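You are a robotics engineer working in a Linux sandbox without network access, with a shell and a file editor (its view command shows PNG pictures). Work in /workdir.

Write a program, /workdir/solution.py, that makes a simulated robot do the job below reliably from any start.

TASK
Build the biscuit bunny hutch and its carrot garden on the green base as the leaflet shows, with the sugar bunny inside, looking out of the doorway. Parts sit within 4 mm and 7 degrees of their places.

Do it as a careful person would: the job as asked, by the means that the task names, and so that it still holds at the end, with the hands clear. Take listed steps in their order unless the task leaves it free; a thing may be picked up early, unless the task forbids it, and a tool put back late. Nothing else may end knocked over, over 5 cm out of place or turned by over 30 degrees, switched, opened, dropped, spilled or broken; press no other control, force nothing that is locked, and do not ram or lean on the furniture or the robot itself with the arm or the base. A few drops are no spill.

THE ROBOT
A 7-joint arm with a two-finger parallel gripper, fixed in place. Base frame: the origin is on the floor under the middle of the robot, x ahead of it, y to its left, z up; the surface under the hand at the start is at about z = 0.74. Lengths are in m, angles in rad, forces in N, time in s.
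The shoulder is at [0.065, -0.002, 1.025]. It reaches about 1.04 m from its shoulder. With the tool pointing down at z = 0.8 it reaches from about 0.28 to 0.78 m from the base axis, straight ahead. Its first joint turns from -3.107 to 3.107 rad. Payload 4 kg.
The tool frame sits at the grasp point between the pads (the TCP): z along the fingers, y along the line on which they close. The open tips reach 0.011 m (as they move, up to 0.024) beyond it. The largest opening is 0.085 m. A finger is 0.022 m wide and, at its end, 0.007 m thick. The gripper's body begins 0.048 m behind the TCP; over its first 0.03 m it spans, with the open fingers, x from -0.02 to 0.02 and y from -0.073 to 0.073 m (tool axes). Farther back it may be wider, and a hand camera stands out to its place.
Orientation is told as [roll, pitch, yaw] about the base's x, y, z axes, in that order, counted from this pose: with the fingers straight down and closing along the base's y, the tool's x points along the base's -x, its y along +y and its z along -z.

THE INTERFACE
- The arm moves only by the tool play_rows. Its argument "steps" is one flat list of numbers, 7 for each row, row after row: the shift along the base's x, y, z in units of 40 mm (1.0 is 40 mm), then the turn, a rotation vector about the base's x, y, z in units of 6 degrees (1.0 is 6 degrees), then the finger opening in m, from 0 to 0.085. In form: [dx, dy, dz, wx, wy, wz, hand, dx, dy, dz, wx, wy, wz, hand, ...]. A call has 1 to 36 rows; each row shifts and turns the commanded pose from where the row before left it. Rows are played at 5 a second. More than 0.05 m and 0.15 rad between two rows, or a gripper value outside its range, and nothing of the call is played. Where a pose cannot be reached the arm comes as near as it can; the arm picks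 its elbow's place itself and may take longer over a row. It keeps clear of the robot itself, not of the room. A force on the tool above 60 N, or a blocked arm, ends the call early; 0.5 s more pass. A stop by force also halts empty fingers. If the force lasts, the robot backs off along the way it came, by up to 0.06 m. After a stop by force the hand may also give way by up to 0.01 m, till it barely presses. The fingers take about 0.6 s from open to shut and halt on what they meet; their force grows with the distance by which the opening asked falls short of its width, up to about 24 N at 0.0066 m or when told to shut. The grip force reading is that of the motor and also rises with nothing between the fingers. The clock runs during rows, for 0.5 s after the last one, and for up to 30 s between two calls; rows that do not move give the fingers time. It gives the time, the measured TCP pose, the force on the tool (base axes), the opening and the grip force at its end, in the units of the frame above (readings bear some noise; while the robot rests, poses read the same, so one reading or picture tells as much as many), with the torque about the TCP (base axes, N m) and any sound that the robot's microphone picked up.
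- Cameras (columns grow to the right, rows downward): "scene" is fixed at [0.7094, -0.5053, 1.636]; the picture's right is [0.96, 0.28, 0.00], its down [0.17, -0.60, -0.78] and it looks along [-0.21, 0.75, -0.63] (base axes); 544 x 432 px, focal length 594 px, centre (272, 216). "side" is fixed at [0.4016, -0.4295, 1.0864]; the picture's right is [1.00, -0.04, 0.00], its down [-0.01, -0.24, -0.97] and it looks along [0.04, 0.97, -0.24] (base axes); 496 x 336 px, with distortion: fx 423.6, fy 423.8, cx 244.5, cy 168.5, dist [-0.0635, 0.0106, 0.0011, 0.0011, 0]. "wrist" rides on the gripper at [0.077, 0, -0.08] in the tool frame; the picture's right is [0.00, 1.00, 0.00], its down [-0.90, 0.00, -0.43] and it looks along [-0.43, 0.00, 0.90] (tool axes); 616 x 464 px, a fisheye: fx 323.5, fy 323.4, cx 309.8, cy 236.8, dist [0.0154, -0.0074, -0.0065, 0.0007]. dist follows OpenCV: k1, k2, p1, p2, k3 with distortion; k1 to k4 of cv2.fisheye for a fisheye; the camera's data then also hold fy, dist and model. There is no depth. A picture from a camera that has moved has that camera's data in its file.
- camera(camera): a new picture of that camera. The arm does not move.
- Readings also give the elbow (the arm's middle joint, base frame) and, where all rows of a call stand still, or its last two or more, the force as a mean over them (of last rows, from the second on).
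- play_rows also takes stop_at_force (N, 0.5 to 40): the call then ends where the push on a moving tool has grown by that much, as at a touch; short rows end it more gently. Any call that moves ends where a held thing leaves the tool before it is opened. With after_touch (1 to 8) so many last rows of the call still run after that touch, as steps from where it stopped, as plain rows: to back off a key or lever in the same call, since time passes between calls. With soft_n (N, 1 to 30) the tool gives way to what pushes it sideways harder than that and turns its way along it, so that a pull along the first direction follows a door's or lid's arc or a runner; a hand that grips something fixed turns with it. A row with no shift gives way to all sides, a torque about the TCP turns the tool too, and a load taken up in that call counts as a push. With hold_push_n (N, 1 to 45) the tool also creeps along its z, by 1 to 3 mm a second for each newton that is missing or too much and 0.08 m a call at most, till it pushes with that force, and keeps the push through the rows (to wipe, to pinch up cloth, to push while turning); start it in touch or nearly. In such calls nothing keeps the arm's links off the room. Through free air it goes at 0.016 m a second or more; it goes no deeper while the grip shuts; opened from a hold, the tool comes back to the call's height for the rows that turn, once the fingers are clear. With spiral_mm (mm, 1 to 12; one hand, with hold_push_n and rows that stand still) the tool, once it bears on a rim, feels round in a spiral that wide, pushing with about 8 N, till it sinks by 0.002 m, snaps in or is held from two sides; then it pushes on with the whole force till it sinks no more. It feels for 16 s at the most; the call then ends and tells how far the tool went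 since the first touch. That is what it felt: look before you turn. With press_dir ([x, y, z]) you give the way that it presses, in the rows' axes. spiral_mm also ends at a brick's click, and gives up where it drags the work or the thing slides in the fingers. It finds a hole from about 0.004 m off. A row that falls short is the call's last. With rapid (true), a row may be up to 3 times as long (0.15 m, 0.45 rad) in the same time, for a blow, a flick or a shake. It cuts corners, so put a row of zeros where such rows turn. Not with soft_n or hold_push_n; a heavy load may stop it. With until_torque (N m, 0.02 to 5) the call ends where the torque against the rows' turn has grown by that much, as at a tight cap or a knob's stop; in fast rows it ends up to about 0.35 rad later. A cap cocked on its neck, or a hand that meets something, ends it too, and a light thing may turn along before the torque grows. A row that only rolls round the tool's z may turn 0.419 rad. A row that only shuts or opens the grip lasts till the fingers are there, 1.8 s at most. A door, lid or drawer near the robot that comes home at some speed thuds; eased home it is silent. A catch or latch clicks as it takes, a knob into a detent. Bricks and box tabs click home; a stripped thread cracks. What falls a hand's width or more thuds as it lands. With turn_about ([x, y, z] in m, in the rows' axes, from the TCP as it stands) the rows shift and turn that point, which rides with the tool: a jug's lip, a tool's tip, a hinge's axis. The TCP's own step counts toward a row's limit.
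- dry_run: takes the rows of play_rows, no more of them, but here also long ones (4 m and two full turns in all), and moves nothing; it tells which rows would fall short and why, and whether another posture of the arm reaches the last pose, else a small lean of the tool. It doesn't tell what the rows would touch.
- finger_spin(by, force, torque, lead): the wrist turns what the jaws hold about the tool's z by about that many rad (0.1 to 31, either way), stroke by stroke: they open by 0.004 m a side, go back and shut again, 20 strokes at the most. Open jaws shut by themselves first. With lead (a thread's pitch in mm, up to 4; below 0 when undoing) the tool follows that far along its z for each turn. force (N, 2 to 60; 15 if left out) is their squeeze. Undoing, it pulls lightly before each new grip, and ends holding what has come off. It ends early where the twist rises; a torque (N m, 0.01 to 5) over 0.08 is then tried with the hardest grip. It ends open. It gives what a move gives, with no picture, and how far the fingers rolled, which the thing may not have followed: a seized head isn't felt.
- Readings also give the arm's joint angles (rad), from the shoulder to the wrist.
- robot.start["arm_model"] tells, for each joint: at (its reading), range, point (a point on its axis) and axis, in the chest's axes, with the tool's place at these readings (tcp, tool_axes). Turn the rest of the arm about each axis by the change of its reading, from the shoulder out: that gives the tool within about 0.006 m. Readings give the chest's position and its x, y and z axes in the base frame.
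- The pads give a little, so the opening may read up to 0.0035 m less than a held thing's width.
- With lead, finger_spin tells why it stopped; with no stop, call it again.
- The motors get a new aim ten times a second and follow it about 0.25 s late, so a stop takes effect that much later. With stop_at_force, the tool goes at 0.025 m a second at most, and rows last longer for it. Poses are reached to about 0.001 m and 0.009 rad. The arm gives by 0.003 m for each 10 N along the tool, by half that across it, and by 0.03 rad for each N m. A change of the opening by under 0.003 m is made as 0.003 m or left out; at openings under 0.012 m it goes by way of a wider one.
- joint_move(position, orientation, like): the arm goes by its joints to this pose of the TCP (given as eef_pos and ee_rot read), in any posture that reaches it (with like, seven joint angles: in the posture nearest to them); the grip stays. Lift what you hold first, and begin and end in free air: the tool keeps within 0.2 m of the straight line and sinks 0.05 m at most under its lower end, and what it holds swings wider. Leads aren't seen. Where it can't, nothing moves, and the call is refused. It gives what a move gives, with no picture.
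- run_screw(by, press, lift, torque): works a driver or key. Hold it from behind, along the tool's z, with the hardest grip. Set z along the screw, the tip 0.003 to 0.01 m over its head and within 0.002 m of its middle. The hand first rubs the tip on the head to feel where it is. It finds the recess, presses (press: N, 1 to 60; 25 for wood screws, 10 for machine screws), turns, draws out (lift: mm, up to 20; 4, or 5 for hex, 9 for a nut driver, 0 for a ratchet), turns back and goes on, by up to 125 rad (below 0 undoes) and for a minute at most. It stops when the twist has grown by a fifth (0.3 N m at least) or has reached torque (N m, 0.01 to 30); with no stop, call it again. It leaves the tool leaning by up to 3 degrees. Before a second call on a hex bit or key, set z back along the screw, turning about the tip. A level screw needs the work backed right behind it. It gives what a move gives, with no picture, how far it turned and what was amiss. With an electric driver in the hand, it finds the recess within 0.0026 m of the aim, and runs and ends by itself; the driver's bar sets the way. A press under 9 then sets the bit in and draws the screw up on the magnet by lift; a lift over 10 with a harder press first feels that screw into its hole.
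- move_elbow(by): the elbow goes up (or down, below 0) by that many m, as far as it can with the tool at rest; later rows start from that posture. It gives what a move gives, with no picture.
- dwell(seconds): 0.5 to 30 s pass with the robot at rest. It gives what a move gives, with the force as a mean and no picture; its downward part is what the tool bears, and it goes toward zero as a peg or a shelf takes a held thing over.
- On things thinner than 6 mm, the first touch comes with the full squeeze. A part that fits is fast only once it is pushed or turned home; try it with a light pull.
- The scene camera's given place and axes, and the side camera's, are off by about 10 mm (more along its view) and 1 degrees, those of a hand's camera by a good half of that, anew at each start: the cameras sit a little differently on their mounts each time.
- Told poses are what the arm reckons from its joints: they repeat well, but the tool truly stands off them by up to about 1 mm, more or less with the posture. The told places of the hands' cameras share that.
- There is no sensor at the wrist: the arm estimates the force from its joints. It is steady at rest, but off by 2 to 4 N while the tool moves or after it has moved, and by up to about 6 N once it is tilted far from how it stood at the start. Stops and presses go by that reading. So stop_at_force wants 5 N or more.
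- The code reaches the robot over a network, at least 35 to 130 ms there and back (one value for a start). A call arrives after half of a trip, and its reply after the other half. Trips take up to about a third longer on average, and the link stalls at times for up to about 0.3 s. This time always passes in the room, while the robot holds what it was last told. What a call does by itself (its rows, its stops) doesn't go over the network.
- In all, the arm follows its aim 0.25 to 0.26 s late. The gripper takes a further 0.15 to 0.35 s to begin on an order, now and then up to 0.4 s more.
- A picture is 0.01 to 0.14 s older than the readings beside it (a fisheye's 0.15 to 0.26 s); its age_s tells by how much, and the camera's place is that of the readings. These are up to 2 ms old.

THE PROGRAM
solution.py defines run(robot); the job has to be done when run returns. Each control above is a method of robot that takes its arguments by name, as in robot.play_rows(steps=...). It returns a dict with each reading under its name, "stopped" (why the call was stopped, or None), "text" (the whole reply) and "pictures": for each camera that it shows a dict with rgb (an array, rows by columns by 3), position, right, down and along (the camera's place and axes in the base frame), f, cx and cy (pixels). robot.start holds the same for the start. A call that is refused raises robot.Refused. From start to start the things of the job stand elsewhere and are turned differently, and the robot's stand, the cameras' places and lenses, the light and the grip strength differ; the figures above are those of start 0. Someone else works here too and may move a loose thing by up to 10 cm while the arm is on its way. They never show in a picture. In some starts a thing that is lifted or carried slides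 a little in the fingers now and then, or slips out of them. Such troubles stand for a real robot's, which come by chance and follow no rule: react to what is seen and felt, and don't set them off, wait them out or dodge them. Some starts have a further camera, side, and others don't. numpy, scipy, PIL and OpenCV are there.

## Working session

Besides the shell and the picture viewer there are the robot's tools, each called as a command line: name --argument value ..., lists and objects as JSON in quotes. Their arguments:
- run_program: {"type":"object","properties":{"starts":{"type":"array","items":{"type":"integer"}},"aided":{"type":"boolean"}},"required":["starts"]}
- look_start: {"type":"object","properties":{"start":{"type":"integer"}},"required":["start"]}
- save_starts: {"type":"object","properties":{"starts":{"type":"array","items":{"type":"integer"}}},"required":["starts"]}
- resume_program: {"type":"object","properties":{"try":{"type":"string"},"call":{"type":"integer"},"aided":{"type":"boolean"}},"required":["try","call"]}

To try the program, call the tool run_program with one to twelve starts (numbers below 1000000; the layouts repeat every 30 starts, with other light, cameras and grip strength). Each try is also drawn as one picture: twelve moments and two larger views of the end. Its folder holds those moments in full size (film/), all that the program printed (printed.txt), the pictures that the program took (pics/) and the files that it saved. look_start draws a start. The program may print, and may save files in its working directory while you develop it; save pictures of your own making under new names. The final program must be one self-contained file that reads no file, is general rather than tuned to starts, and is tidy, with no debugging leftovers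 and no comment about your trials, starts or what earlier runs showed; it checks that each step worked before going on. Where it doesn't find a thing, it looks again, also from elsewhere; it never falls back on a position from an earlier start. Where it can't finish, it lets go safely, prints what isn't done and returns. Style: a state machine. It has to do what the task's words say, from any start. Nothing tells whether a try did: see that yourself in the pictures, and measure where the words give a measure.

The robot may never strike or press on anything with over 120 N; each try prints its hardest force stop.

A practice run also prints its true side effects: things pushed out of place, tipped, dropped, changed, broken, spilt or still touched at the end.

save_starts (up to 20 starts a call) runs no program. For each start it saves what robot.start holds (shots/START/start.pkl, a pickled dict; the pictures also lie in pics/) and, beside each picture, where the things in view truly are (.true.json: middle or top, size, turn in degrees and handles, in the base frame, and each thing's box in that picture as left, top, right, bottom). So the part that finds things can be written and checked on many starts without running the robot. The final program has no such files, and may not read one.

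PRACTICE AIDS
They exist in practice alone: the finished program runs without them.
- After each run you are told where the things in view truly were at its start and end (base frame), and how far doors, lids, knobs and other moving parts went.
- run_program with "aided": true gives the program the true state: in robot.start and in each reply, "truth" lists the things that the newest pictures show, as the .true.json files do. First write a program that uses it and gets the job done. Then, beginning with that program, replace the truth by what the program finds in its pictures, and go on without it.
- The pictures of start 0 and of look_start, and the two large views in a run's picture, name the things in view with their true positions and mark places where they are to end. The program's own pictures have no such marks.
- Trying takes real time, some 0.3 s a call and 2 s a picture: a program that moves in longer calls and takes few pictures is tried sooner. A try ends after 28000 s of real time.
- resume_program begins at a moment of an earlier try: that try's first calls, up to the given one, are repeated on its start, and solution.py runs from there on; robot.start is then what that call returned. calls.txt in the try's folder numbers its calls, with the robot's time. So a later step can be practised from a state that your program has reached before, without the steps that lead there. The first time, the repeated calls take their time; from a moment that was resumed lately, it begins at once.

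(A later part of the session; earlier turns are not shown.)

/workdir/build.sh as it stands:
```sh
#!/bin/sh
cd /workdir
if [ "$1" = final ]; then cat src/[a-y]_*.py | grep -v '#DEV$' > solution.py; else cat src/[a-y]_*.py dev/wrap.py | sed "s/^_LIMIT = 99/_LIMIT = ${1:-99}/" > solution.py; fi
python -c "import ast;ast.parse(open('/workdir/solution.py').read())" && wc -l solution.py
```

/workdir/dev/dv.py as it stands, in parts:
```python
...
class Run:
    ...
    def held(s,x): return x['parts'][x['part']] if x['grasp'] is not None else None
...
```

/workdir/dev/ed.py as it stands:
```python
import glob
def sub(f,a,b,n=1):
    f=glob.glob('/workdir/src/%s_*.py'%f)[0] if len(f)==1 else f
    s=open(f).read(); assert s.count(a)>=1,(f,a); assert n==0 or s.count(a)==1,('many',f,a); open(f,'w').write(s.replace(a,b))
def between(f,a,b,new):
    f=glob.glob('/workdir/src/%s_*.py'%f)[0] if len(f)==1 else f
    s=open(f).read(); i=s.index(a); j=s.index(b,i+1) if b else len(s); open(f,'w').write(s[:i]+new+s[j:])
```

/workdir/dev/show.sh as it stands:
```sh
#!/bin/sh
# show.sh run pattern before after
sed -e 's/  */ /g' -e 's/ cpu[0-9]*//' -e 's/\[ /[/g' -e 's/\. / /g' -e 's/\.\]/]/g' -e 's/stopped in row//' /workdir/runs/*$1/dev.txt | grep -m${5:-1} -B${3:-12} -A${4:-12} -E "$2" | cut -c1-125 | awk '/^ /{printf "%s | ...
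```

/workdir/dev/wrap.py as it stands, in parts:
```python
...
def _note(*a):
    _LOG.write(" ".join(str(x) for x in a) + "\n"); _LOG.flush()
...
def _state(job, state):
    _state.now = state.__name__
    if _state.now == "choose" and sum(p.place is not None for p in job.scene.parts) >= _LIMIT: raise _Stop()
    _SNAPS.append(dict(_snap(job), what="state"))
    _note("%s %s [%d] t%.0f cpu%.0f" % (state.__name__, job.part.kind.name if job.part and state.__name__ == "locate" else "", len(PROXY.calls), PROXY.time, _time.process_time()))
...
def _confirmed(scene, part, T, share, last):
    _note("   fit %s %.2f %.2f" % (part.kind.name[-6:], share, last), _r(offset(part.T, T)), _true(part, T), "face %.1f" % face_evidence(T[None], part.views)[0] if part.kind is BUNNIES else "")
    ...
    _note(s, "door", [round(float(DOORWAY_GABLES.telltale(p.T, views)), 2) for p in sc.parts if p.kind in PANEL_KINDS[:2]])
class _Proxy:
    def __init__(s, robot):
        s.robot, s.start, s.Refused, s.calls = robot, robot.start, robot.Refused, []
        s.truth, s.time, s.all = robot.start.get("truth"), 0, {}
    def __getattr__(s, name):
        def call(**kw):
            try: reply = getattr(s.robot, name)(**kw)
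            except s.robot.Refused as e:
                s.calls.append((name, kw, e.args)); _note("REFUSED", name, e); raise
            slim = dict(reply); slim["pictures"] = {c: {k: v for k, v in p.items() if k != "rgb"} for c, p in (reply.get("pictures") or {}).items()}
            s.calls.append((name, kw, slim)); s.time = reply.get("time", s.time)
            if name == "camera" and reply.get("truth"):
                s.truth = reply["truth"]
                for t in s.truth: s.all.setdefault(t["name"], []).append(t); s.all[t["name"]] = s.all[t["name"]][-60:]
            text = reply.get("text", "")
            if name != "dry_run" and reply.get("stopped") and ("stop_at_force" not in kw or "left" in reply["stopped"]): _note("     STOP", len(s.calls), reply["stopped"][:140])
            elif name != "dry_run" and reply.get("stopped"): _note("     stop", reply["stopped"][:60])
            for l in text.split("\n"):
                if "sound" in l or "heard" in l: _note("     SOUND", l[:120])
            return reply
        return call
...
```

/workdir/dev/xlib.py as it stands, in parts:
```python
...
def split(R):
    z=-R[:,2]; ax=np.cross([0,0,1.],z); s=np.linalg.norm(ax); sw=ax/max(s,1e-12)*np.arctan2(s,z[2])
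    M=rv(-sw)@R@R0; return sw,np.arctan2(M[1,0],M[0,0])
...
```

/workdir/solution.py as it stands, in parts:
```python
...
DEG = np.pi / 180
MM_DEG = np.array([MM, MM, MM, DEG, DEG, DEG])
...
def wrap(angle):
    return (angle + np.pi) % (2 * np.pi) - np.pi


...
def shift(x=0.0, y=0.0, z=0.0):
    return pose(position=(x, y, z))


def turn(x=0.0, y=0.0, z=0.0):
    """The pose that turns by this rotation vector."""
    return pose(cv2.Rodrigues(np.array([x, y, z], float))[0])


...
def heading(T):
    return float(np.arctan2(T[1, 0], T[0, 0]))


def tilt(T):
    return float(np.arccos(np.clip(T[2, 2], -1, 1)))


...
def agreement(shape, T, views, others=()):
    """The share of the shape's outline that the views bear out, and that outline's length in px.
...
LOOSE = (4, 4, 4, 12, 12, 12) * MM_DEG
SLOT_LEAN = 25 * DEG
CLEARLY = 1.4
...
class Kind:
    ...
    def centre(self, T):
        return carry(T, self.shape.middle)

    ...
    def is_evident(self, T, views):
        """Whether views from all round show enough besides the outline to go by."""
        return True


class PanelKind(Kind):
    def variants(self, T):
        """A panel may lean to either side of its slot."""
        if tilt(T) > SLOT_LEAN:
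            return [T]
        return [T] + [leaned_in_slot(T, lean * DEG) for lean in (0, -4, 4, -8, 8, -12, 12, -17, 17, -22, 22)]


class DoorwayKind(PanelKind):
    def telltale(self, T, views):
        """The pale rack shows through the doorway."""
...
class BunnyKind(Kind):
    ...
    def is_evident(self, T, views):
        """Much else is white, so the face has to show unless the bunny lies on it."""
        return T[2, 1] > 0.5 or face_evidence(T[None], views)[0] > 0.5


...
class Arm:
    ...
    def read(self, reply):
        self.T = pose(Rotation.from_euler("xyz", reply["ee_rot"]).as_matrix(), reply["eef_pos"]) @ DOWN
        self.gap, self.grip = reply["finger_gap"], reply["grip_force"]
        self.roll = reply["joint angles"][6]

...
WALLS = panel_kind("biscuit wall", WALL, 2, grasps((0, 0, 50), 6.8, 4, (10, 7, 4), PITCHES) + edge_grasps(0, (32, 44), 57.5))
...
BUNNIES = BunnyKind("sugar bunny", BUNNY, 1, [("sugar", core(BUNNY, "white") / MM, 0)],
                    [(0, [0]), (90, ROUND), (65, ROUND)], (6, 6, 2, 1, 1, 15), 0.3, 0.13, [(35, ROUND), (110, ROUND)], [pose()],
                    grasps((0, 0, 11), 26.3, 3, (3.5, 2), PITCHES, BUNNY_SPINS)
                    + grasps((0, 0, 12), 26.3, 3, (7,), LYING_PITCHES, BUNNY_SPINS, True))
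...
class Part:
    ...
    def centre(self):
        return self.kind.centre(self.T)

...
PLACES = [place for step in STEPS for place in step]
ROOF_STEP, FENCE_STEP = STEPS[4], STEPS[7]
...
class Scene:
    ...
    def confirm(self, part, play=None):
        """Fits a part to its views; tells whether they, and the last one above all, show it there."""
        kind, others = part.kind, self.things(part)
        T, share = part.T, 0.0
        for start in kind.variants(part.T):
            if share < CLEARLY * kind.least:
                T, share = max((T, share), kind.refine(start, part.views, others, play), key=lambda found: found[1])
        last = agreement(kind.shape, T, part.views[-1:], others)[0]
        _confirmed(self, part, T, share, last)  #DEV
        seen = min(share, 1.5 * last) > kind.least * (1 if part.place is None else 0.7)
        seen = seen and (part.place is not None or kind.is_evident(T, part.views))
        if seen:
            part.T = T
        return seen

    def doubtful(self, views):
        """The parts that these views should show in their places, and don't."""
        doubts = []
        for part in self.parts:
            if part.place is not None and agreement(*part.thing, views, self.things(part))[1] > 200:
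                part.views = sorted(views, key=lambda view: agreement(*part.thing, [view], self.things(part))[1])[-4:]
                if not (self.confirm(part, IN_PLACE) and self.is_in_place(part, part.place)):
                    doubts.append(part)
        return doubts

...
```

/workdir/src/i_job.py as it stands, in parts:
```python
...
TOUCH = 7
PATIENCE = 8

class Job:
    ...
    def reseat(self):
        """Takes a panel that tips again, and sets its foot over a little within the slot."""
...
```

```bash
cd /workdir && python - <<'EOF'
exec(open('/workdir/dev/ed.py').read())
sub('g','''        last = agreement(kind.shape, T, part.views[-1:], others)[0]
        _confirmed(self, part, T, share, last)  #DEV
        seen = min(share, 1.5 * last) > kind.least * (1 if part.place is None else 0.7)
        seen = seen and (part.place is not None or kind.is_evident(T, part.views))
''','''        last, extent = agreement(kind.shape, T, part.views[-1:], others)
        _confirmed(self, part, T, share, last)  #DEV
        if part.place is None:
            seen = share > kind.least and (1.5 * last > kind.least or extent < 60) and kind.is_evident(T, part.views)
        else:
            seen = share > 0.7 * kind.least
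''')
sub('g','''        """The parts that these views should show in their places, and don't."""
        doubts = []
        for part in self.parts:
            if part.place is not None and agreement(''','''        """The parts that these views should show in their places, and don't. Under the roof nothing shows or stirs."""
        doubts, covered = [], (BUNNIES, WALLS) if any(map(self.part_at, ROOF_STEP)) else ()
        for part in self.parts:
            if part.place is not None and part.kind not in covered and agreement(''')
sub('e','''class PanelKind(Kind):
''','''class PanelKind(Kind):
    def refine(self, T, views, others, play=None):
        """Left to itself a panel can't rest at a slight lean: if it fits about as well upright, it is upright."""
        fitted, share = super().refine(T, views, others, play)
        if play is None and tilt(fitted) < 6 * DEG:
            upright = shift(*self.centre(fitted)) @ turn(z=heading(fitted)) @ shift(*-self.shape.middle)
            return max((fitted, 0.85 * share), super().refine(upright, views, others, PLUMB), key=lambda found: found[1])
        return fitted, share

''')
sub('e','''SLOT_LEAN =''','''PLUMB = (3, 3, 1, 0.02, 0.02, 3) * MM_DEG
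SLOT_LEAN =''')
W='/workdir/dev/wrap.py'
sub(W,'''    _state.now = state.__name__
''','''    _state.now, _state.job = state.__name__, job
    if _state.now == "pick": _FAULT.arm(job)
''')
sub(W,'''class _Proxy:''','''_DROP = {}
class _Fault:
    """Practice only: opens the fingers in mid-carry to exercise the recovery."""
    rng = at = None; count = 0
    def arm(s, job):
        if s.rng is None: s.rng = np.random.default_rng(int(abs(job.mount[:3, 3]).sum() * 1e9) + _DROP.get("seed", 0))
        p = _DROP.get(job.part.kind.name.split()[-1], 0)
        s.at = s.rng.random() if s.rng.random() < p and s.count < _DROP.get("most", 3) and job.target in PLACES and not getattr(s, "just", False) else None
        s.just = s.at is not None
    def rows(s, kw):
        job = getattr(_state, "job", None)
        if s.at is None or _state.now != "carry_over" or not job.load: return False
        rows = np.reshape(kw["steps"], (-1, 7)).copy(); i = int(s.at * max(len(rows) - 3, 1))
        rows[i:, 6] = min(job.grasp.width + .007, .085); rows = np.vstack([rows[:i + 3], [[0] * 6 + [rows[-1, 6]]] * 3])
        kw["steps"] = rows.ravel().tolist(); s.at = None; s.count += 1
        _note("   FORCED", job.part.kind.name, i); return True
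_FAULT = _Fault()
class _Proxy:''')
sub(W,'''            try: reply = getattr(s.robot, name)(**kw)
''','''            forced = name == "play_rows" and _FAULT.rows(kw)
            try: reply = getattr(s.robot, name)(**kw)
''')
sub(W,'''            slim = dict(reply);''','''            if forced: reply = dict(reply, stopped="forced: the held thing left the tool")
            slim = dict(reply);''')
sub('/workdir/build.sh','''| sed "s/^_LIMIT = 99/_LIMIT = ${1:-99}/"''','''| sed -e "s/^_LIMIT = 99/_LIMIT = ${1:-99}/" -e "s/^_DROP = {}/_DROP = dict(${2:-})/"''')
EOF
./build.sh 99 "bunny=.35,roof=.2,roll=.35,carrot=.3,wall=.1,fence=.25,most=4" && grep -n "^_DROP" solution.py && python dev/t24.py 015_start121 015_start136
```

```text
2205 solution.py
2157:_DROP = dict(bunny=.35,roof=.2,roll=.35,carrot=.3,wall=.1,fence=.25,most=4)
start121 11112 sugunny 48:2 f8 [] 10s
start136 11113 sugunny 48:1 f24 [] 11s
```

```bash
cd /workdir && sed -i 's/^PATIENCE = 8/PATIENCE = 14/' src/i_job.py && ./build.sh 99 "bunny=.35,roof=.2,roll=.35,carrot=.3,wall=.1,fence=.25,most=4"
```

```text
2205 solution.py
```

run_program --starts '[213,214,215,216,218,220,221,222,223,224,225,227]' --aided true

```text
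start 213: the program ran to its end; ended at 1353 s after 729 calls; force stops 0; side effects: none; picture: runs/020_start213/film.png
truly, at the start (base frame, m): garden base middle [0.4, 0.513, 0.748], turned -45.0 degrees; window gable middle [0.241, 0.659, 0.792], turned -49.0 degrees; doorway gable middle [0.204, 0.626, 0.792], turned -49.0 degrees; biscuit wall middle [0.166, 0.593, 0.774], turned -49.0 degrees; biscuit wall middle [0.128, 0.56, 0.774], turned -49.0 degrees; sugar fence middle [0.59, 0.378, 0.763], turned -45.0 degrees; sugar fence middle [0.564, 0.351, 0.763], turned -45.0 degrees; sugar fence middle [0.537, 0.325, 0.763], turned -45.0 degrees; marzipan carrot middle [0.662, 0.251, 0.763], turned -100.0 degrees; marzipan carrot middle [0.678, 0.34, 0.763], turned 159.0 degrees; marzipan carrot middle [0.302, 0.286, 0.763], turned -171.0 degrees; marzipan carrot middle [0.521, 0.42, 0.763], turned 129.0 degrees; biscuit roof middle [0.227, 0.473, 0.757], turned -45.0 degrees; biscuit roof middle [0.324, 0.401, 0.757], turned 76.0 degrees; wafer roll middle [0.381, 0.257, 0.749], turned 32.0 degrees; sugar bunny middle [0.451, 0.175, 0.765], turned -24.0 degrees
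truly, at the end (base frame, m): garden base middle [0.4, 0.512, 0.748], turned -45.0 degrees; window gable middle [0.384, 0.58, 0.792], turned -45.0 degrees; doorway gable middle [0.332, 0.529, 0.792], turned -45.0 degrees; biscuit wall middle [0.386, 0.527, 0.774], turned -135.0 degrees; biscuit wall middle [0.331, 0.582, 0.774], turned -135.0 degrees; sugar fence middle [0.409, 0.432, 0.763], turned 135.0 degrees; sugar fence middle [0.478, 0.432, 0.763], turned -135.0 degrees; sugar fence middle [0.479, 0.502, 0.763], turned 135.0 degrees; marzipan carrot middle [0.442, 0.497, 0.767], turned 65.0 degrees; marzipan carrot middle [0.443, 0.441, 0.767], turned -163.0 degrees; marzipan carrot middle [0.415, 0.47, 0.767], turned -28.0 degrees; marzipan carrot middle [0.47, 0.469, 0.767], turned 123.0 degrees; biscuit roof middle [0.336, 0.575, 0.835], turned 135.0 degrees; biscuit roof middle [0.379, 0.532, 0.835], turned 135.0 degrees; wafer roll middle [0.358, 0.554, 0.849], turned 135.0 degrees; sugar bunny middle [0.355, 0.551, 0.775], turned -43.0 degrees
The hutch and its garden are built.

start 214: the program ran to its end; ended at 995 s after 451 calls; force stops 0; side effects: none; picture: runs/020_start214/film.png
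truly, at the start (base frame, m): garden base middle [0.506, 0.477, 0.748], turned -45.0 degrees; window gable middle [0.346, 0.654, 0.792], turned -54.0 degrees; doorway gable middle [0.306, 0.624, 0.792], turned -54.0 degrees; biscuit wall middle [0.266, 0.595, 0.774], turned -54.0 degrees; biscuit wall middle [0.226, 0.565, 0.774], turned -54.0 degrees; sugar fence middle [0.697, 0.343, 0.763], turned -45.0 degrees; sugar fence middle [0.67, 0.316, 0.763], turned -45.0 degrees; sugar fence middle [0.643, 0.289, 0.763], turned -45.0 degrees; marzipan carrot middle [0.799, 0.345, 0.763], turned -36.0 degrees; marzipan carrot middle [0.569, 0.314, 0.763], turned -5.0 degrees; marzipan carrot middle [0.42, 0.344, 0.768], turned -49.0 degrees; marzipan carrot middle [0.804, 0.243, 0.763], turned -87.0 degrees; biscuit roof middle [0.336, 0.455, 0.757], turned -47.0 degrees; biscuit roof middle [0.394, 0.393, 0.757], turned -47.0 degrees; wafer roll middle [0.36, 0.302, 0.746], turned -144.0 degrees; sugar bunny middle [0.482, 0.214, 0.765], turned 71.0 degrees
truly, at the end (base frame, m): garden base middle [0.506, 0.477, 0.748], turned -45.0 degrees; window gable middle [0.49, 0.546, 0.792], turned 135.0 degrees; doorway gable middle [0.306, 0.624, 0.792], turned -54.0 degrees; biscuit wall middle [0.489, 0.49, 0.778], turned -135.0 degrees; biscuit wall middle [0.436, 0.548, 0.774], turned 45.0 degrees; sugar fence middle [0.697, 0.343, 0.763], turned -45.0 degrees; sugar fence middle [0.67, 0.316, 0.763], turned -45.0 degrees; sugar fence middle [0.643, 0.289, 0.763], turned -45.0 degrees; marzipan carrot middle [0.799, 0.345, 0.763], turned -36.0 degrees; marzipan carrot middle [0.569, 0.314, 0.763], turned -5.0 degrees; marzipan carrot middle [0.42, 0.344, 0.768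], turned -49.0 degrees; marzipan carrot middle [0.804, 0.243, 0.763], turned -87.0 degrees; biscuit roof middle [0.336, 0.455, 0.757], turned -47.0 degrees; biscuit roof middle [0.394, 0.393, 0.757], turned -47.0 degrees; wafer roll middle [0.36, 0.302, 0.746], turned -144.0 degrees; sugar bunny middle [0.459, 0.516, 0.775], turned -45.0 degrees
Giving up: the biscuit wall cannot be taken.
Not in place: a side wall, the doorway gable, a roof, a roof, the wafer roll, a carrot, a carrot, a carrot, a carrot, a fence, a fence, a fence

start 215: the program ran to its end; ended at 1599 s after 743 calls; force stops 0; side effects: bh ridge on the floor; picture: runs/020_start215/film.png
truly, at the start (base frame, m): garden base middle [0.377, 0.517, 0.748], turned -45.0 degrees; window gable middle [0.201, 0.696, 0.792], turned -47.0 degrees; doorway gable middle [0.165, 0.662, 0.792], turned -47.0 degrees; biscuit wall middle [0.128, 0.628, 0.774], turned -47.0 degrees; biscuit wall middle [0.091, 0.594, 0.774], turned -47.0 degrees; sugar fence middle [0.566, 0.378, 0.763], turned -40.0 degrees; sugar fence middle [0.542, 0.349, 0.763], turned -40.0 degrees; sugar fence middle [0.518, 0.319, 0.763], turned -40.0 degrees; marzipan carrot middle [0.533, 0.178, 0.763], turned 58.0 degrees; marzipan carrot middle [0.661, 0.326, 0.763], turned -60.0 degrees; marzipan carrot middle [0.7, 0.434, 0.763], turned 84.0 degrees; marzipan carrot middle [0.328, 0.257, 0.763], turned -7.0 degrees; biscuit roof middle [0.223, 0.477, 0.757], turned -45.0 degrees; biscuit roof middle [0.283, 0.417, 0.757], turned -45.0 degrees; wafer roll middle [0.33, 0.37, 0.751], turned -45.0 degrees; sugar bunny middle [0.395, 0.223, 0.765], turned 161.0 degrees
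truly, at the end (base frame, m): garden base middle [0.376, 0.517, 0.748], turned -45.0 degrees; window gable middle [0.36, 0.586, 0.792], turned -45.0 degrees; doorway gable middle [0.308, 0.533, 0.792], turned -45.0 degrees; biscuit wall middle [0.361, 0.532, 0.774], turned -135.0 degrees; biscuit wall middle [0.305, 0.587, 0.774], turned -135.0 degrees; sugar fence middle [0.566, 0.378, 0.763], turned -40.0 degrees; sugar fence middle [0.542, 0.349, 0.763], turned -40.0 degrees; sugar fence middle [0.518, 0.319, 0.763], turned -40.0 degrees; marzipan carrot middle [0.533, 0.178, 0.763], turned 58.0 degrees; marzipan carrot middle [0.661, 0.326, 0.763], turned -60.0 degrees; marzipan carrot middle [0.7, 0.434, 0.763], turned 84.0 degrees; marzipan carrot middle [0.328, 0.257, 0.763], turned -7.0 degrees; biscuit roof middle [0.312, 0.58, 0.835], turned -44.0 degrees; biscuit roof middle [0.356, 0.538, 0.835], turned 136.0 degrees; wafer roll middle [0.133, 0.261, 0.007], turned -39.0 degrees; sugar bunny middle [0.331, 0.557, 0.775], turned -44.0 degrees
Giving up: there is no wafer roll to be had.
Not in place: the wafer roll, a carrot, a carrot, a carrot, a carrot, a fence, a fence, a fence

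start 216: the program ran to its end; ended at 1528 s after 702 calls; force stops 0; side effects: none; picture: runs/020_start216/film.png
truly, at the start (base frame, m): garden base middle [0.475, 0.499, 0.748], turned -40.0 degrees; window gable middle [0.33, 0.696, 0.792], turned -52.0 degrees; doorway gable middle [0.291, 0.665, 0.792], turned -52.0 degrees; biscuit wall middle [0.251, 0.635, 0.774], turned -52.0 degrees; biscuit wall middle [0.211, 0.604, 0.774], turned -52.0 degrees; sugar fence middle [0.661, 0.378, 0.763], turned -45.0 degrees; sugar fence middle [0.634, 0.351, 0.763], turned -45.0 degrees; sugar fence middle [0.607, 0.325, 0.763], turned -45.0 degrees; marzipan carrot middle [0.472, 0.226, 0.763], turned -180.0 degrees; marzipan carrot middle [0.674, 0.303, 0.763], turned -90.0 degrees; marzipan carrot middle [0.436, 0.354, 0.768], turned -118.0 degrees; marzipan carrot middle [0.635, 0.223, 0.763], turned -153.0 degrees; biscuit roof middle [0.293, 0.477, 0.757], turned -45.0 degrees; biscuit roof middle [0.331, 0.39, 0.757], turned -68.0 degrees; wafer roll middle [0.383, 0.289, 0.749], turned 18.0 degrees; sugar bunny middle [0.183, 0.512, 0.765], turned 28.0 degrees
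truly, at the end (base frame, m): garden base middle [0.475, 0.499, 0.748], turned -40.0 degrees; window gable middle [0.454, 0.565, 0.792], turned -40.0 degrees; doorway gable middle [0.406, 0.509, 0.792], turned 140.0 degrees; biscuit wall middle [0.458, 0.512, 0.774], turned 50.0 degrees; biscuit wall middle [0.4, 0.564, 0.774], turned 50.0 degrees; sugar fence middle [0.661, 0.378, 0.763], turned -45.0 degrees; sugar fence middle [0.634, 0.351, 0.763], turned -45.0 degrees; sugar fence middle [0.607, 0.325, 0.763], turned -45.0 degrees; marzipan carrot middle [0.472, 0.226, 0.763], turned -180.0 degrees; marzipan carrot middle [0.674, 0.303, 0.763], turned -90.0 degrees; marzipan carrot middle [0.436, 0.354, 0.768], turned -117.0 degrees; marzipan carrot middle [0.635, 0.223, 0.763], turned -153.0 degrees; biscuit roof middle [0.406, 0.557, 0.835], turned -40.0 degrees; biscuit roof middle [0.292, 0.428, 0.757], turned -156.0 degrees; wafer roll middle [0.383, 0.289, 0.749], turned 18.0 degrees; sugar bunny middle [0.426, 0.534, 0.775], turned -39.0 degrees
Giving up: there is no biscuit roof to be had.
Not in place: a roof, the wafer roll, a carrot, a carrot, a carrot, a carrot, a fence, a fence, a fence

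start 218: the program ran to its end; ended at 1062 s after 407 calls; force stops 0; side effects: none; picture: runs/020_start218/film.png
truly, at the start (base frame, m): garden base middle [0.545, 0.23, 0.748], turned -90.0 degrees; window gable middle [0.569, 0.474, 0.792], turned -86.0 degrees; doorway gable middle [0.519, 0.471, 0.792], turned -86.0 degrees; biscuit wall middle [0.469, 0.468, 0.774], turned -86.0 degrees; biscuit wall middle [0.419, 0.465, 0.774], turned -86.0 degrees; sugar fence middle [0.585, 0.0, 0.763], turned -90.0 degrees; sugar fence middle [0.547, 0.0, 0.763], turned -90.0 degrees; sugar fence middle [0.509, 0.0, 0.763], turned -90.0 degrees; marzipan carrot middle [0.388, 0.16, 0.768], turned -117.0 degrees; marzipan carrot middle [0.499, -0.107, 0.763], turned 165.0 degrees; marzipan carrot middle [0.484, 0.081, 0.763], turned 171.0 degrees; marzipan carrot middle [0.355, 0.005, 0.763], turned -16.0 degrees; biscuit roof middle [0.395, 0.337, 0.757], turned -62.0 degrees; biscuit roof middle [0.382, 0.244, 0.757], turned -89.0 degrees; wafer roll middle [0.363, 0.461, 0.746], turned -177.0 degrees; sugar bunny middle [0.699, -0.072, 0.765], turned -75.0 degrees
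truly, at the end (base frame, m): garden base middle [0.545, 0.23, 0.748], turned -90.0 degrees; window gable middle [0.569, 0.474, 0.792], turned -86.0 degrees; doorway gable middle [0.519, 0.471, 0.792], turned -86.0 degrees; biscuit wall middle [0.469, 0.468, 0.774], turned -86.0 degrees; biscuit wall middle [0.419, 0.465, 0.774], turned -86.0 degrees; sugar fence middle [0.585, 0.0, 0.763], turned -90.0 degrees; sugar fence middle [0.547, 0.0, 0.763], turned -90.0 degrees; sugar fence middle [0.509, 0.0, 0.763], turned -90.0 degrees; marzipan carrot middle [0.388, 0.16, 0.768], turned -117.0 degrees; marzipan carrot middle [0.499, -0.107, 0.763], turned 165.0 degrees; marzipan carrot middle [0.484, 0.081, 0.763], turned 171.0 degrees; marzipan carrot middle [0.355, 0.005, 0.763], turned -16.0 degrees; biscuit roof middle [0.395, 0.337, 0.757], turned -62.0 degrees; biscuit roof middle [0.382, 0.244, 0.757], turned -89.0 degrees; wafer roll middle [0.363, 0.461, 0.746], turned -177.0 degrees; sugar bunny middle [0.603, -0.014, 0.779], turned -93.0 degrees
Giving up: the sugar bunny cannot be taken.
Not in place: the bunny, the window gable, a side wall, a side wall, the doorway gable, a roof, a roof, the wafer roll, a carrot, a carrot, a carrot, a carrot, a fence, a fence, a fence

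start 220: the program ran to its end; ended at 1338 s after 649 calls; force stops 0; side effects: none; picture: runs/020_start220/film.png
truly, at the start (base frame, m): garden base middle [0.446, 0.463, 0.748], turned -48.0 degrees; window gable middle [0.269, 0.666, 0.792], turned -32.0 degrees; doorway gable middle [0.243, 0.624, 0.792], turned -32.0 degrees; biscuit wall middle [0.216, 0.581, 0.774], turned -32.0 degrees; biscuit wall middle [0.19, 0.539, 0.774], turned -32.0 degrees; sugar fence middle [0.627, 0.327, 0.763], turned -47.0 degrees; sugar fence middle [0.599, 0.301, 0.763], turned -47.0 degrees; sugar fence middle [0.572, 0.275, 0.763], turned -47.0 degrees; marzipan carrot middle [0.412, 0.285, 0.768], turned 37.0 degrees; marzipan carrot middle [0.523, 0.103, 0.763], turned -131.0 degrees; marzipan carrot middle [0.297, 0.286, 0.763], turned 64.0 degrees; marzipan carrot middle [0.43, 0.226, 0.763], turned 161.0 degrees; biscuit roof middle [0.258, 0.442, 0.757], turned -45.0 degrees; biscuit roof middle [0.318, 0.382, 0.757], turned -45.0 degrees; wafer roll middle [0.366, 0.334, 0.751], turned -45.0 degrees; sugar bunny middle [0.406, 0.189, 0.765], turned -113.0 degrees
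truly, at the end (base frame, m): garden base middle [0.446, 0.463, 0.748], turned -48.0 degrees; window gable middle [0.432, 0.533, 0.792], turned -47.0 degrees; doorway gable middle [0.379, 0.482, 0.792], turned -47.0 degrees; biscuit wall middle [0.431, 0.478, 0.774], turned -138.0 degrees; biscuit wall middle [0.38, 0.536, 0.774], turned -137.0 degrees; sugar fence middle [0.627, 0.327, 0.763], turned -47.0 degrees; sugar fence middle [0.599, 0.301, 0.763], turned -47.0 degrees; sugar fence middle [0.572, 0.275, 0.763], turned -47.0 degrees; marzipan carrot middle [0.486, 0.445, 0.767], turned 175.0 degrees; marzipan carrot middle [0.458, 0.421, 0.767], turned 23.0 degrees; marzipan carrot middle [0.514, 0.416, 0.767], turned -72.0 degrees; marzipan carrot middle [0.184, 0.03, 0.053], turned -31.0 degrees; biscuit roof middle [0.384, 0.529, 0.835], turned -47.0 degrees; biscuit roof middle [0.426, 0.485, 0.835], turned -47.0 degrees; wafer roll middle [0.405, 0.507, 0.849], turned -47.0 degrees; sugar bunny middle [0.402, 0.503, 0.775], turned -47.0 degrees
Giving up: there is no marzipan carrot to be had.
Not in place: a carrot, a fence, a fence, a fence

start 221: the program ran to its end; ended at 1280 s after 655 calls; force stops 1, the hardest at 118 N; side effects: none; picture: runs/020_start221/film.png
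truly, at the start (base frame, m): garden base middle [0.347, 0.56, 0.748], turned -48.0 degrees; window gable middle [0.168, 0.688, 0.792], turned -69.0 degrees; doorway gable middle [0.121, 0.67, 0.792], turned -69.0 degrees; biscuit wall middle [0.075, 0.652, 0.774], turned -69.0 degrees; biscuit wall middle [0.028, 0.634, 0.774], turned -69.0 degrees; sugar fence middle [0.549, 0.423, 0.763], turned -45.0 degrees; sugar fence middle [0.522, 0.396, 0.763], turned -45.0 degrees; sugar fence middle [0.495, 0.369, 0.763], turned -45.0 degrees; marzipan carrot middle [0.349, 0.308, 0.763], turned -138.0 degrees; marzipan carrot middle [0.421, 0.219, 0.763], turned -62.0 degrees; marzipan carrot middle [0.606, 0.35, 0.763], turned 120.0 degrees; marzipan carrot middle [0.388, 0.292, 0.763], turned 153.0 degrees; biscuit roof middle [0.161, 0.511, 0.757], turned 121.0 degrees; biscuit roof middle [0.247, 0.453, 0.757], turned -45.0 degrees; wafer roll middle [0.295, 0.405, 0.751], turned -45.0 degrees; sugar bunny middle [0.529, 0.227, 0.765], turned -129.0 degrees
truly, at the end (base frame, m): garden base middle [0.347, 0.561, 0.748], turned -48.0 degrees; window gable middle [0.335, 0.629, 0.792], turned -48.0 degrees; doorway gable middle [0.278, 0.579, 0.792], turned -49.0 degrees; biscuit wall middle [0.329, 0.579, 0.774], turned -138.0 degrees; biscuit wall middle [0.281, 0.634, 0.774], turned -138.0 degrees; sugar fence middle [0.549, 0.423, 0.763], turned -45.0 degrees; sugar fence middle [0.522, 0.396, 0.763], turned -45.0 degrees; sugar fence middle [0.495, 0.369, 0.763], turned -45.0 degrees; marzipan carrot middle [0.305, 0.496, 0.747], turned 40.0 degrees; marzipan carrot middle [0.387, 0.543, 0.767], turned 103.0 degrees; marzipan carrot middle [0.415,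 0.513, 0.767], turned 119.0 degrees; marzipan carrot middle [0.377, 0.527, 0.763], turned -82.0 degrees; biscuit roof middle [0.327, 0.581, 0.835], turned -49.0 degrees; biscuit roof middle [0.285, 0.625, 0.835], turned 132.0 degrees; wafer roll middle [0.305, 0.603, 0.849], turned 131.0 degrees; sugar bunny middle [0.305, 0.602, 0.775], turned -48.0 degrees
Giving up: the marzipan carrot cannot be taken.
Not in place: a carrot, a carrot, a fence, a fence, a fence

start 222: the program ran to its end; ended at 1301 s after 540 calls; force stops 0; side effects: bh back broken; picture: runs/020_start222/film.png
truly, at the start (base frame, m): garden base middle [0.454, 0.528, 0.748], turned -45.0 degrees; window gable middle [0.299, 0.684, 0.792], turned -45.0 degrees; doorway gable middle [0.263, 0.649, 0.792], turned -45.0 degrees; biscuit wall middle [0.227, 0.614, 0.774], turned -45.0 degrees; biscuit wall middle [0.192, 0.579, 0.774], turned -45.0 degrees; sugar fence middle [0.661, 0.378, 0.763], turned -45.0 degrees; sugar fence middle [0.634, 0.351, 0.763], turned -45.0 degrees; sugar fence middle [0.607, 0.325, 0.763], turned -45.0 degrees; marzipan carrot middle [0.519, 0.373, 0.763], turned -81.0 degrees; marzipan carrot middle [0.552, 0.187, 0.763], turned 32.0 degrees; marzipan carrot middle [0.749, 0.395, 0.763], turned -79.0 degrees; marzipan carrot middle [0.715, 0.252, 0.763], turned -59.0 degrees; biscuit roof middle [0.284, 0.463, 0.757], turned -41.0 degrees; biscuit roof middle [0.348, 0.407, 0.757], turned -41.0 degrees; wafer roll middle [0.395, 0.329, 0.751], turned -30.0 degrees; sugar bunny middle [0.476, 0.336, 0.77], turned 65.0 degrees
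truly, at the end (base frame, m): garden base middle [0.454, 0.528, 0.748], turned -45.0 degrees; window gable middle [0.307, 0.587, 0.806], turned 135.0 degrees; doorway gable middle [0.263, 0.649, 0.792], turned -45.0 degrees; biscuit wall middle [0.227, 0.614, 0.774], turned -45.0 degrees; biscuit wall middle [0.192, 0.579, 0.774], turned -45.0 degrees; sugar fence middle [0.661, 0.378, 0.763], turned -45.0 degrees; sugar fence middle [0.634, 0.351, 0.763], turned -45.0 degrees; sugar fence middle [0.607, 0.325, 0.763], turned -45.0 degrees; marzipan carrot middle [0.519, 0.373, 0.763], turned -81.0 degrees; marzipan carrot middle [0.552, 0.187, 0.763], turned 32.0 degrees; marzipan carrot middle [0.749, 0.395, 0.763], turned -79.0 degrees; marzipan carrot middle [0.715, 0.252, 0.763], turned -59.0 degrees; biscuit roof middle [0.284, 0.463, 0.757], turned -41.0 degrees; biscuit roof middle [0.348, 0.407, 0.757], turned -41.0 degrees; wafer roll middle [0.395, 0.329, 0.751], turned -30.0 degrees; sugar bunny middle [0.407, 0.568, 0.775], turned -46.0 degrees
Giving up: there is no window gable to be had.
Not in place: the window gable, a side wall, a side wall, the doorway gable, a roof, a roof, the wafer roll, a carrot, a carrot, a carrot, a carrot, a fence, a fence, a fence

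start 223: the program ran to its end; ended at 1561 s after 732 calls; force stops 0; side effects: bh carrot on the floor; picture: runs/020_start223/film.png
truly, at the start (base frame, m): garden base middle [0.4, 0.513, 0.748], turned -45.0 degrees; window gable middle [0.248, 0.714, 0.792], turned -42.0 degrees; doorway gable middle [0.215, 0.676, 0.792], turned -42.0 degrees; biscuit wall middle [0.182, 0.639, 0.774], turned -42.0 degrees; biscuit wall middle [0.148, 0.602, 0.774], turned -42.0 degrees; sugar fence middle [0.59, 0.378, 0.763], turned -45.0 degrees; sugar fence middle [0.564, 0.351, 0.763], turned -45.0 degrees; sugar fence middle [0.537, 0.325, 0.763], turned -45.0 degrees; marzipan carrot middle [0.475, 0.359, 0.763], turned -40.0 degrees; marzipan carrot middle [0.534, 0.178, 0.763], turned -20.0 degrees; marzipan carrot middle [0.415, 0.218, 0.763], turned 109.0 degrees; marzipan carrot middle [0.696, 0.331, 0.763], turned -96.0 degrees; biscuit roof middle [0.144, 0.481, 0.755], turned 53.0 degrees; biscuit roof middle [0.283, 0.417, 0.757], turned -45.0 degrees; wafer roll middle [0.235, 0.516, 0.751], turned -102.0 degrees; sugar bunny middle [0.385, 0.252, 0.765], turned 168.0 degrees
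truly, at the end (base frame, m): garden base middle [0.399, 0.513, 0.748], turned -45.0 degrees; window gable middle [0.384, 0.581, 0.792], turned -46.0 degrees; doorway gable middle [0.331, 0.529, 0.792], turned -45.0 degrees; biscuit wall middle [0.385, 0.528, 0.774], turned -135.0 degrees; biscuit wall middle [0.329, 0.582, 0.774], turned -135.0 degrees; sugar fence middle [0.59, 0.378, 0.763], turned -45.0 degrees; sugar fence middle [0.564, 0.351, 0.763], turned -45.0 degrees; sugar fence middle [0.537, 0.325, 0.763], turned -45.0 degrees; marzipan carrot middle [0.44, 0.498, 0.767], turned 126.0 degrees; marzipan carrot middle [0.469, 0.469, 0.767], turned -144.0 degrees; marzipan carrot middle [0.424, 0.172, 0.007], turned -85.0 degrees; marzipan carrot middle [0.414, 0.472, 0.767], turned 144.0 degrees; biscuit roof middle [0.337, 0.577, 0.835], turned 134.0 degrees; biscuit roof middle [0.378, 0.533, 0.835], turned 134.0 degrees; wafer roll middle [0.357, 0.555, 0.849], turned 134.0 degrees; sugar bunny middle [0.354, 0.553, 0.775], turned -45.0 degrees
Giving up: there is no marzipan carrot to be had.
Not in place: a carrot, a fence, a fence, a fence

start 224: the program ran to its end; ended at 1605 s after 716 calls; force stops 0; side effects: none; picture: runs/020_start224/film.png
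truly, at the start (base frame, m): garden base middle [0.435, 0.477, 0.748], turned -45.0 degrees; window gable middle [0.258, 0.636, 0.792], turned -44.0 degrees; doorway gable middle [0.223, 0.6, 0.792], turned -44.0 degrees; biscuit wall middle [0.188, 0.565, 0.774], turned -44.0 degrees; biscuit wall middle [0.154, 0.529, 0.774], turned -44.0 degrees; sugar fence middle [0.613, 0.362, 0.763], turned -42.0 degrees; sugar fence middle [0.587, 0.334, 0.763], turned -42.0 degrees; sugar fence middle [0.562, 0.306, 0.763], turned -42.0 degrees; marzipan carrot middle [0.361, 0.243, 0.763], turned -79.0 degrees; marzipan carrot middle [0.464, 0.152, 0.763], turned -127.0 degrees; marzipan carrot middle [0.703, 0.231, 0.763], turned 96.0 degrees; marzipan carrot middle [0.691, 0.278, 0.763], turned 179.0 degrees; biscuit roof middle [0.233, 0.435, 0.757], turned -26.0 degrees; biscuit roof middle [0.318, 0.382, 0.757], turned -45.0 degrees; wafer roll middle [0.407, 0.33, 0.751], turned 133.0 degrees; sugar bunny middle [0.417, 0.216, 0.765], turned -115.0 degrees
truly, at the end (base frame, m): garden base middle [0.435, 0.477, 0.748], turned -45.0 degrees; window gable middle [0.419, 0.545, 0.792], turned -46.0 degrees; doorway gable middle [0.367, 0.494, 0.792], turned -45.0 degrees; biscuit wall middle [0.42, 0.492, 0.774], turned -135.0 degrees; biscuit wall middle [0.365, 0.547, 0.774], turned -135.0 degrees; sugar fence middle [0.613, 0.362, 0.763], turned -42.0 degrees; sugar fence middle [0.587, 0.334, 0.763], turned -42.0 degrees; sugar fence middle [0.562, 0.306, 0.763], turned -42.0 degrees; marzipan carrot middle [0.361, 0.243, 0.763], turned -79.0 degrees; marzipan carrot middle [0.464, 0.152, 0.763], turned -127.0 degrees; marzipan carrot middle [0.703,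 0.231, 0.763], turned 96.0 degrees; marzipan carrot middle [0.691, 0.278, 0.763], turned 179.0 degrees; biscuit roof middle [0.414, 0.498, 0.835], turned -46.0 degrees; biscuit roof middle [0.371, 0.541, 0.835], turned 135.0 degrees; wafer roll middle [0.4, 0.497, 0.843], turned 145.0 degrees; sugar bunny middle [0.388, 0.516, 0.775], turned -44.0 degrees
Giving up: there is no wafer roll to be had.
Not in place: the wafer roll, a carrot, a carrot, a carrot, a carrot, a fence, a fence, a fence

start 225: the program ran to its end; ended at 1482 s after 699 calls; force stops 0; side effects: none; picture: runs/020_start225/film.png
truly, at the start (base frame, m): garden base middle [0.386, 0.444, 0.748], turned -46.0 degrees; window gable middle [0.227, 0.655, 0.792], turned -43.0 degrees; doorway gable middle [0.192, 0.618, 0.792], turned -43.0 degrees; biscuit wall middle [0.158, 0.582, 0.774], turned -43.0 degrees; biscuit wall middle [0.124, 0.545, 0.774], turned -43.0 degrees; sugar fence middle [0.59, 0.308, 0.763], turned -45.0 degrees; sugar fence middle [0.564, 0.281, 0.763], turned -45.0 degrees; sugar fence middle [0.537, 0.254, 0.763], turned -45.0 degrees; marzipan carrot middle [0.617, 0.198, 0.763], turned -123.0 degrees; marzipan carrot middle [0.37, 0.197, 0.763], turned 116.0 degrees; marzipan carrot middle [0.45, 0.282, 0.763], turned 30.0 degrees; marzipan carrot middle [0.436, 0.107, 0.763], turned -87.0 degrees; biscuit roof middle [0.209, 0.416, 0.757], turned -43.0 degrees; biscuit roof middle [0.272, 0.358, 0.757], turned -43.0 degrees; wafer roll middle [0.535, 0.082, 0.746], turned 58.0 degrees; sugar bunny middle [0.284, 0.285, 0.77], turned -172.0 degrees
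truly, at the end (base frame, m): garden base middle [0.386, 0.444, 0.748], turned -46.0 degrees; window gable middle [0.371, 0.514, 0.792], turned -46.0 degrees; doorway gable middle [0.317, 0.462, 0.792], turned -46.0 degrees; biscuit wall middle [0.371, 0.459, 0.774], turned -136.0 degrees; biscuit wall middle [0.317, 0.515, 0.774], turned -136.0 degrees; sugar fence middle [0.59, 0.308, 0.763], turned -45.0 degrees; sugar fence middle [0.564, 0.281, 0.763], turned -45.0 degrees; sugar fence middle [0.537, 0.254, 0.763], turned -45.0 degrees; marzipan carrot middle [0.533, 0.291, 0.761], turned -156.0 degrees; marzipan carrot middle [0.4, 0.402, 0.767], turned -64.0 degrees; marzipan carrot middle [0.428, 0.429, 0.767], turned 26.0 degrees; marzipan carrot middle [0.456, 0.4, 0.767], turned 178.0 degrees; biscuit roof middle [0.365, 0.466, 0.835], turned -46.0 degrees; biscuit roof middle [0.323, 0.51, 0.835], turned -46.0 degrees; wafer roll middle [0.343, 0.487, 0.849], turned -46.0 degrees; sugar bunny middle [0.342, 0.484, 0.775], turned -46.0 degrees
Giving up: there is no marzipan carrot to be had.
Not in place: a carrot, a fence, a fence, a fence

start 227: the program ran to its end; ended at 434 s after 227 calls; force stops 0; side effects: none; picture: runs/020_start227/film.png
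truly, at the start (base frame, m): garden base middle [0.47, 0.513, 0.748], turned -45.0 degrees; window gable middle [0.303, 0.715, 0.792], turned -43.0 degrees; doorway gable middle [0.269, 0.678, 0.792], turned -43.0 degrees; biscuit wall middle [0.235, 0.641, 0.774], turned -43.0 degrees; biscuit wall middle [0.201, 0.605, 0.774], turned -43.0 degrees; sugar fence middle [0.658, 0.372, 0.763], turned -17.0 degrees; sugar fence middle [0.646, 0.336, 0.763], turned -17.0 degrees; sugar fence middle [0.635, 0.299, 0.763], turned -17.0 degrees; marzipan carrot middle [0.34, 0.341, 0.763], turned 32.0 degrees; marzipan carrot middle [0.472, 0.371, 0.768], turned 127.0 degrees; marzipan carrot middle [0.374, 0.351, 0.768], turned -143.0 degrees; marzipan carrot middle [0.516, 0.173, 0.763], turned 41.0 degrees; biscuit roof middle [0.289, 0.394, 0.755], turned -135.0 degrees; biscuit roof middle [0.407, 0.414, 0.757], turned 35.0 degrees; wafer roll middle [0.421, 0.296, 0.751], turned 39.0 degrees; sugar bunny middle [0.151, 0.561, 0.765], turned 180.0 degrees
truly, at the end (base frame, m): garden base middle [0.47, 0.513, 0.748], turned -45.0 degrees; window gable middle [0.454, 0.58, 0.792], turned -45.0 degrees; doorway gable middle [0.269, 0.678, 0.792], turned -43.0 degrees; biscuit wall middle [0.454, 0.527, 0.774], turned 45.0 degrees; biscuit wall middle [0.4, 0.582, 0.774], turned -135.0 degrees; sugar fence middle [0.658, 0.372, 0.763], turned -17.0 degrees; sugar fence middle [0.646, 0.336, 0.763], turned -17.0 degrees; sugar fence middle [0.635, 0.299, 0.763], turned -17.0 degrees; marzipan carrot middle [0.34, 0.341, 0.763], turned 32.0 degrees; marzipan carrot middle [0.472, 0.371, 0.768], turned 127.0 degrees; marzipan carrot middle [0.374, 0.351, 0.768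], turned -143.0 degrees; marzipan carrot middle [0.516, 0.173, 0.763], turned 41.0 degrees; biscuit roof middle [0.289, 0.393, 0.755], turned -135.0 degrees; biscuit roof middle [0.407, 0.414, 0.757], turned 35.0 degrees; wafer roll middle [0.421, 0.296, 0.751], turned 39.0 degrees; sugar bunny middle [0.423, 0.551, 0.775], turned -44.0 degrees
Giving up: the arm fell short.
Not in place: the doorway gable, a roof, a roof, the wafer roll, a carrot, a carrot, a carrot, a carrot, a fence, a fence, a fence
```

```bash
cd /workdir && cat > dev/ov.sh <<'EOF'
#!/bin/sh
for r in /workdir/runs/$1*; do printf "== %s: " ${r#*start}; grep -E "SETBACK|FORCED|^reseat" $r/dev.txt | sed -e 's/ *SETBACK //' -e 's/the //g' -e 's/marzipan //; s/biscuit //; s/sugar //; s/wafer //' -e 's/forced: held.*//' -e 's/stopped in row [0-9]*: //' -e 's/held thing left.*/SLIP/' -e 's/^reseat.*/reseat/' -e 's/is not yet in its place/staged/; s/there is no \(.*\) to be had/no \1/; s/cannot be taken/stuck/; s/  */ /g' | cut -c1-50 | grep . | uniq -c | awk '{n=$1; $1=""; printf "%s%s;", $0, (n>1?" x" n:"")}' | cut -c1-${2:-330}; done
EOF
chmod +x dev/ov.sh; dev/ov.sh 020; dev/show.sh 020_start227 "SETBACK" 8 14 | cut -c1-250;  dev/show.sh 020_start221 "STOP.*force" 16 10 | cut -c1-350
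```

```text
== 213:  FORCED bunny 0; reseat; FORCED roll 11; roll is off its place; FORCED carrot 5; FORCED carrot 0;
== 214:  FORCED wall 1; FORCED wall 22; window gable is off its place; no wall; wall stuck; no wall; wall stuck; no wall; wall stuck; no wall; wall stuck; no wall; wall stuck; no wall; wall stuck;
== 215:  SLIP x2; FORCED roll 7; no roll x12;
== 216:  FORCED roof 7; FORCED roof 23; no roof x13;
== 218:  FORCED bunny 4; bunny is not where it was x2; bunny stuck; no bunny; bunny stuck; no bunny; bunny stuck; no bunny; bunny stuck; no bunny; arm fell short; bunny stuck; no bunny; bunny stuck;
== 220:  FORCED roof 4; FORCED roll 9; FORCED carrot 3; FORCED carrot 10; there is no clear way x6; no carrot x5;
== 221:  FORCED roof 12; FORCED roll 8; FORCED carrot 26; part does not go in x2; force on tool passed its limit at 118 N (readings; a carrot is off its place; carrot stuck x2; no carrot; carrot stuck x2; no carrot; carrot stuck x2;
== 222:  part is lost; no window gable x14;
== 223:  FORCED bunny 21; FORCED carrot 8; there is no clear way; no carrot x12;
== 224:  FORCED roll 9; no roll x14;
== 225:  bunny stuck; no bunny; bunny stuck; no bunny; FORCED carrot 24; FORCED carrot 3; FORCED carrot 4; carrot stuck; no carrot; carrot stuck; no carrot; carrot stuck; no carrot; carrot stuck; no carrot;
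== 227:  SLIP; arm fell short x14;
 fit t wall 0.53 0.53 [0.3 -0.2 -0.2 0 0 0.3] err [-1 -1 -1] y0 t0/0  |
approach [117] t212: plan 0.9+0.8 to a side wall slant 30/30 lean 0.0/0.0 open 15 roll 1.7/-0.7 | fit t wall 0.59 0.68 [-0.1 0.4 0.5 0 0 -0.2] err [0 0 0] y0 t0/0  |
pick [120] t220: gap 6.4 grip 36.4 |
carry_over [129] t233: STOP 130  11: the held thing left the tool; the commanded pose is now the measured one | SETBACK  11: the held thing left the tool; the commanded pose is now the measured one |
recover [130] t236:
survey [131] t238: base 0.76 20685 [-0.1 -0.5 -0.6 0 0 0 ] | stock fix 11112 able:1 able: wall:1 ence:1,2,2 roof:1,1 roll:1 rrot:1,1,1,1 unny: door [0.62, 1.0] | fit gable 0.50 0.52 [1.7 0.1 -1.7 0.5 -1.1 0.3] err [0 0 0] y0 t0/0  | off the window ga
choose [165] t304:
locate biscuit wall [165] t304: fit t wall 0.48 0.46 [-0.1 -0.1 0.2 -0.2 0 -0.1] err [0 -1 0] y13 t90/90  |
approach [172] t339:

put [181] t324: put False [0 0.2 0.4] |
release [185] t329:
check [188] t334: fit t roof 0.47 0.44 [-0.8 0.3 0.2 0 0.5 0.1] err [0 0 0] y0 t33/32  | off a roof [0.8 -0.1 0.5 0.6] |
choose [192] t342:
locate biscuit roof [192] t342: fit t roof 0.48 0.48 [-0.7 -0.1 0.8 -0.9 -0.1 -0.2] err [1 -1 0] y0 t0/0  |
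approach [194] t347: plan 0.0+0.6 to a roof slant 0/32 lean 0.0/0.0 open 28 roll 0.7/1.8 | fit t roof 0.42 0.38 [0 -0.1 -0.3 0.4 -0.2 0 ] err [1 -1 0] y0 t0/0  |
pick [197] t353: gap 14.9 grip 7.9 |
carry_over [204] t363: FORCED biscuit roof 12 | STOP 205 forced: the held thing left the tool | SETBACK forced: the held thing left the tool |
recover [205] t368:
survey [207] t372: base 0.61 19761 [0.3 0.6 0.2 0 0 0 ] | stock fix 11112 able: able: wall: ence:0,0,0 roof:1 roll:1 rrot:0,1,1,1 unny: door [0.96, 0.25] | fit gable 0.33 0.37 [0.3 0 -0.1 0.2 0 -0.1] err [1 0 0] y-1 t1/0  | off the doorway gable [0.5 1.1 1.1 0.5] | fit gable 0.47 0.53 [-1.4 -0.7 0.1 -0.7 0.9 0.1] err [0 0 0] y-1 t1/1  | off the win
```

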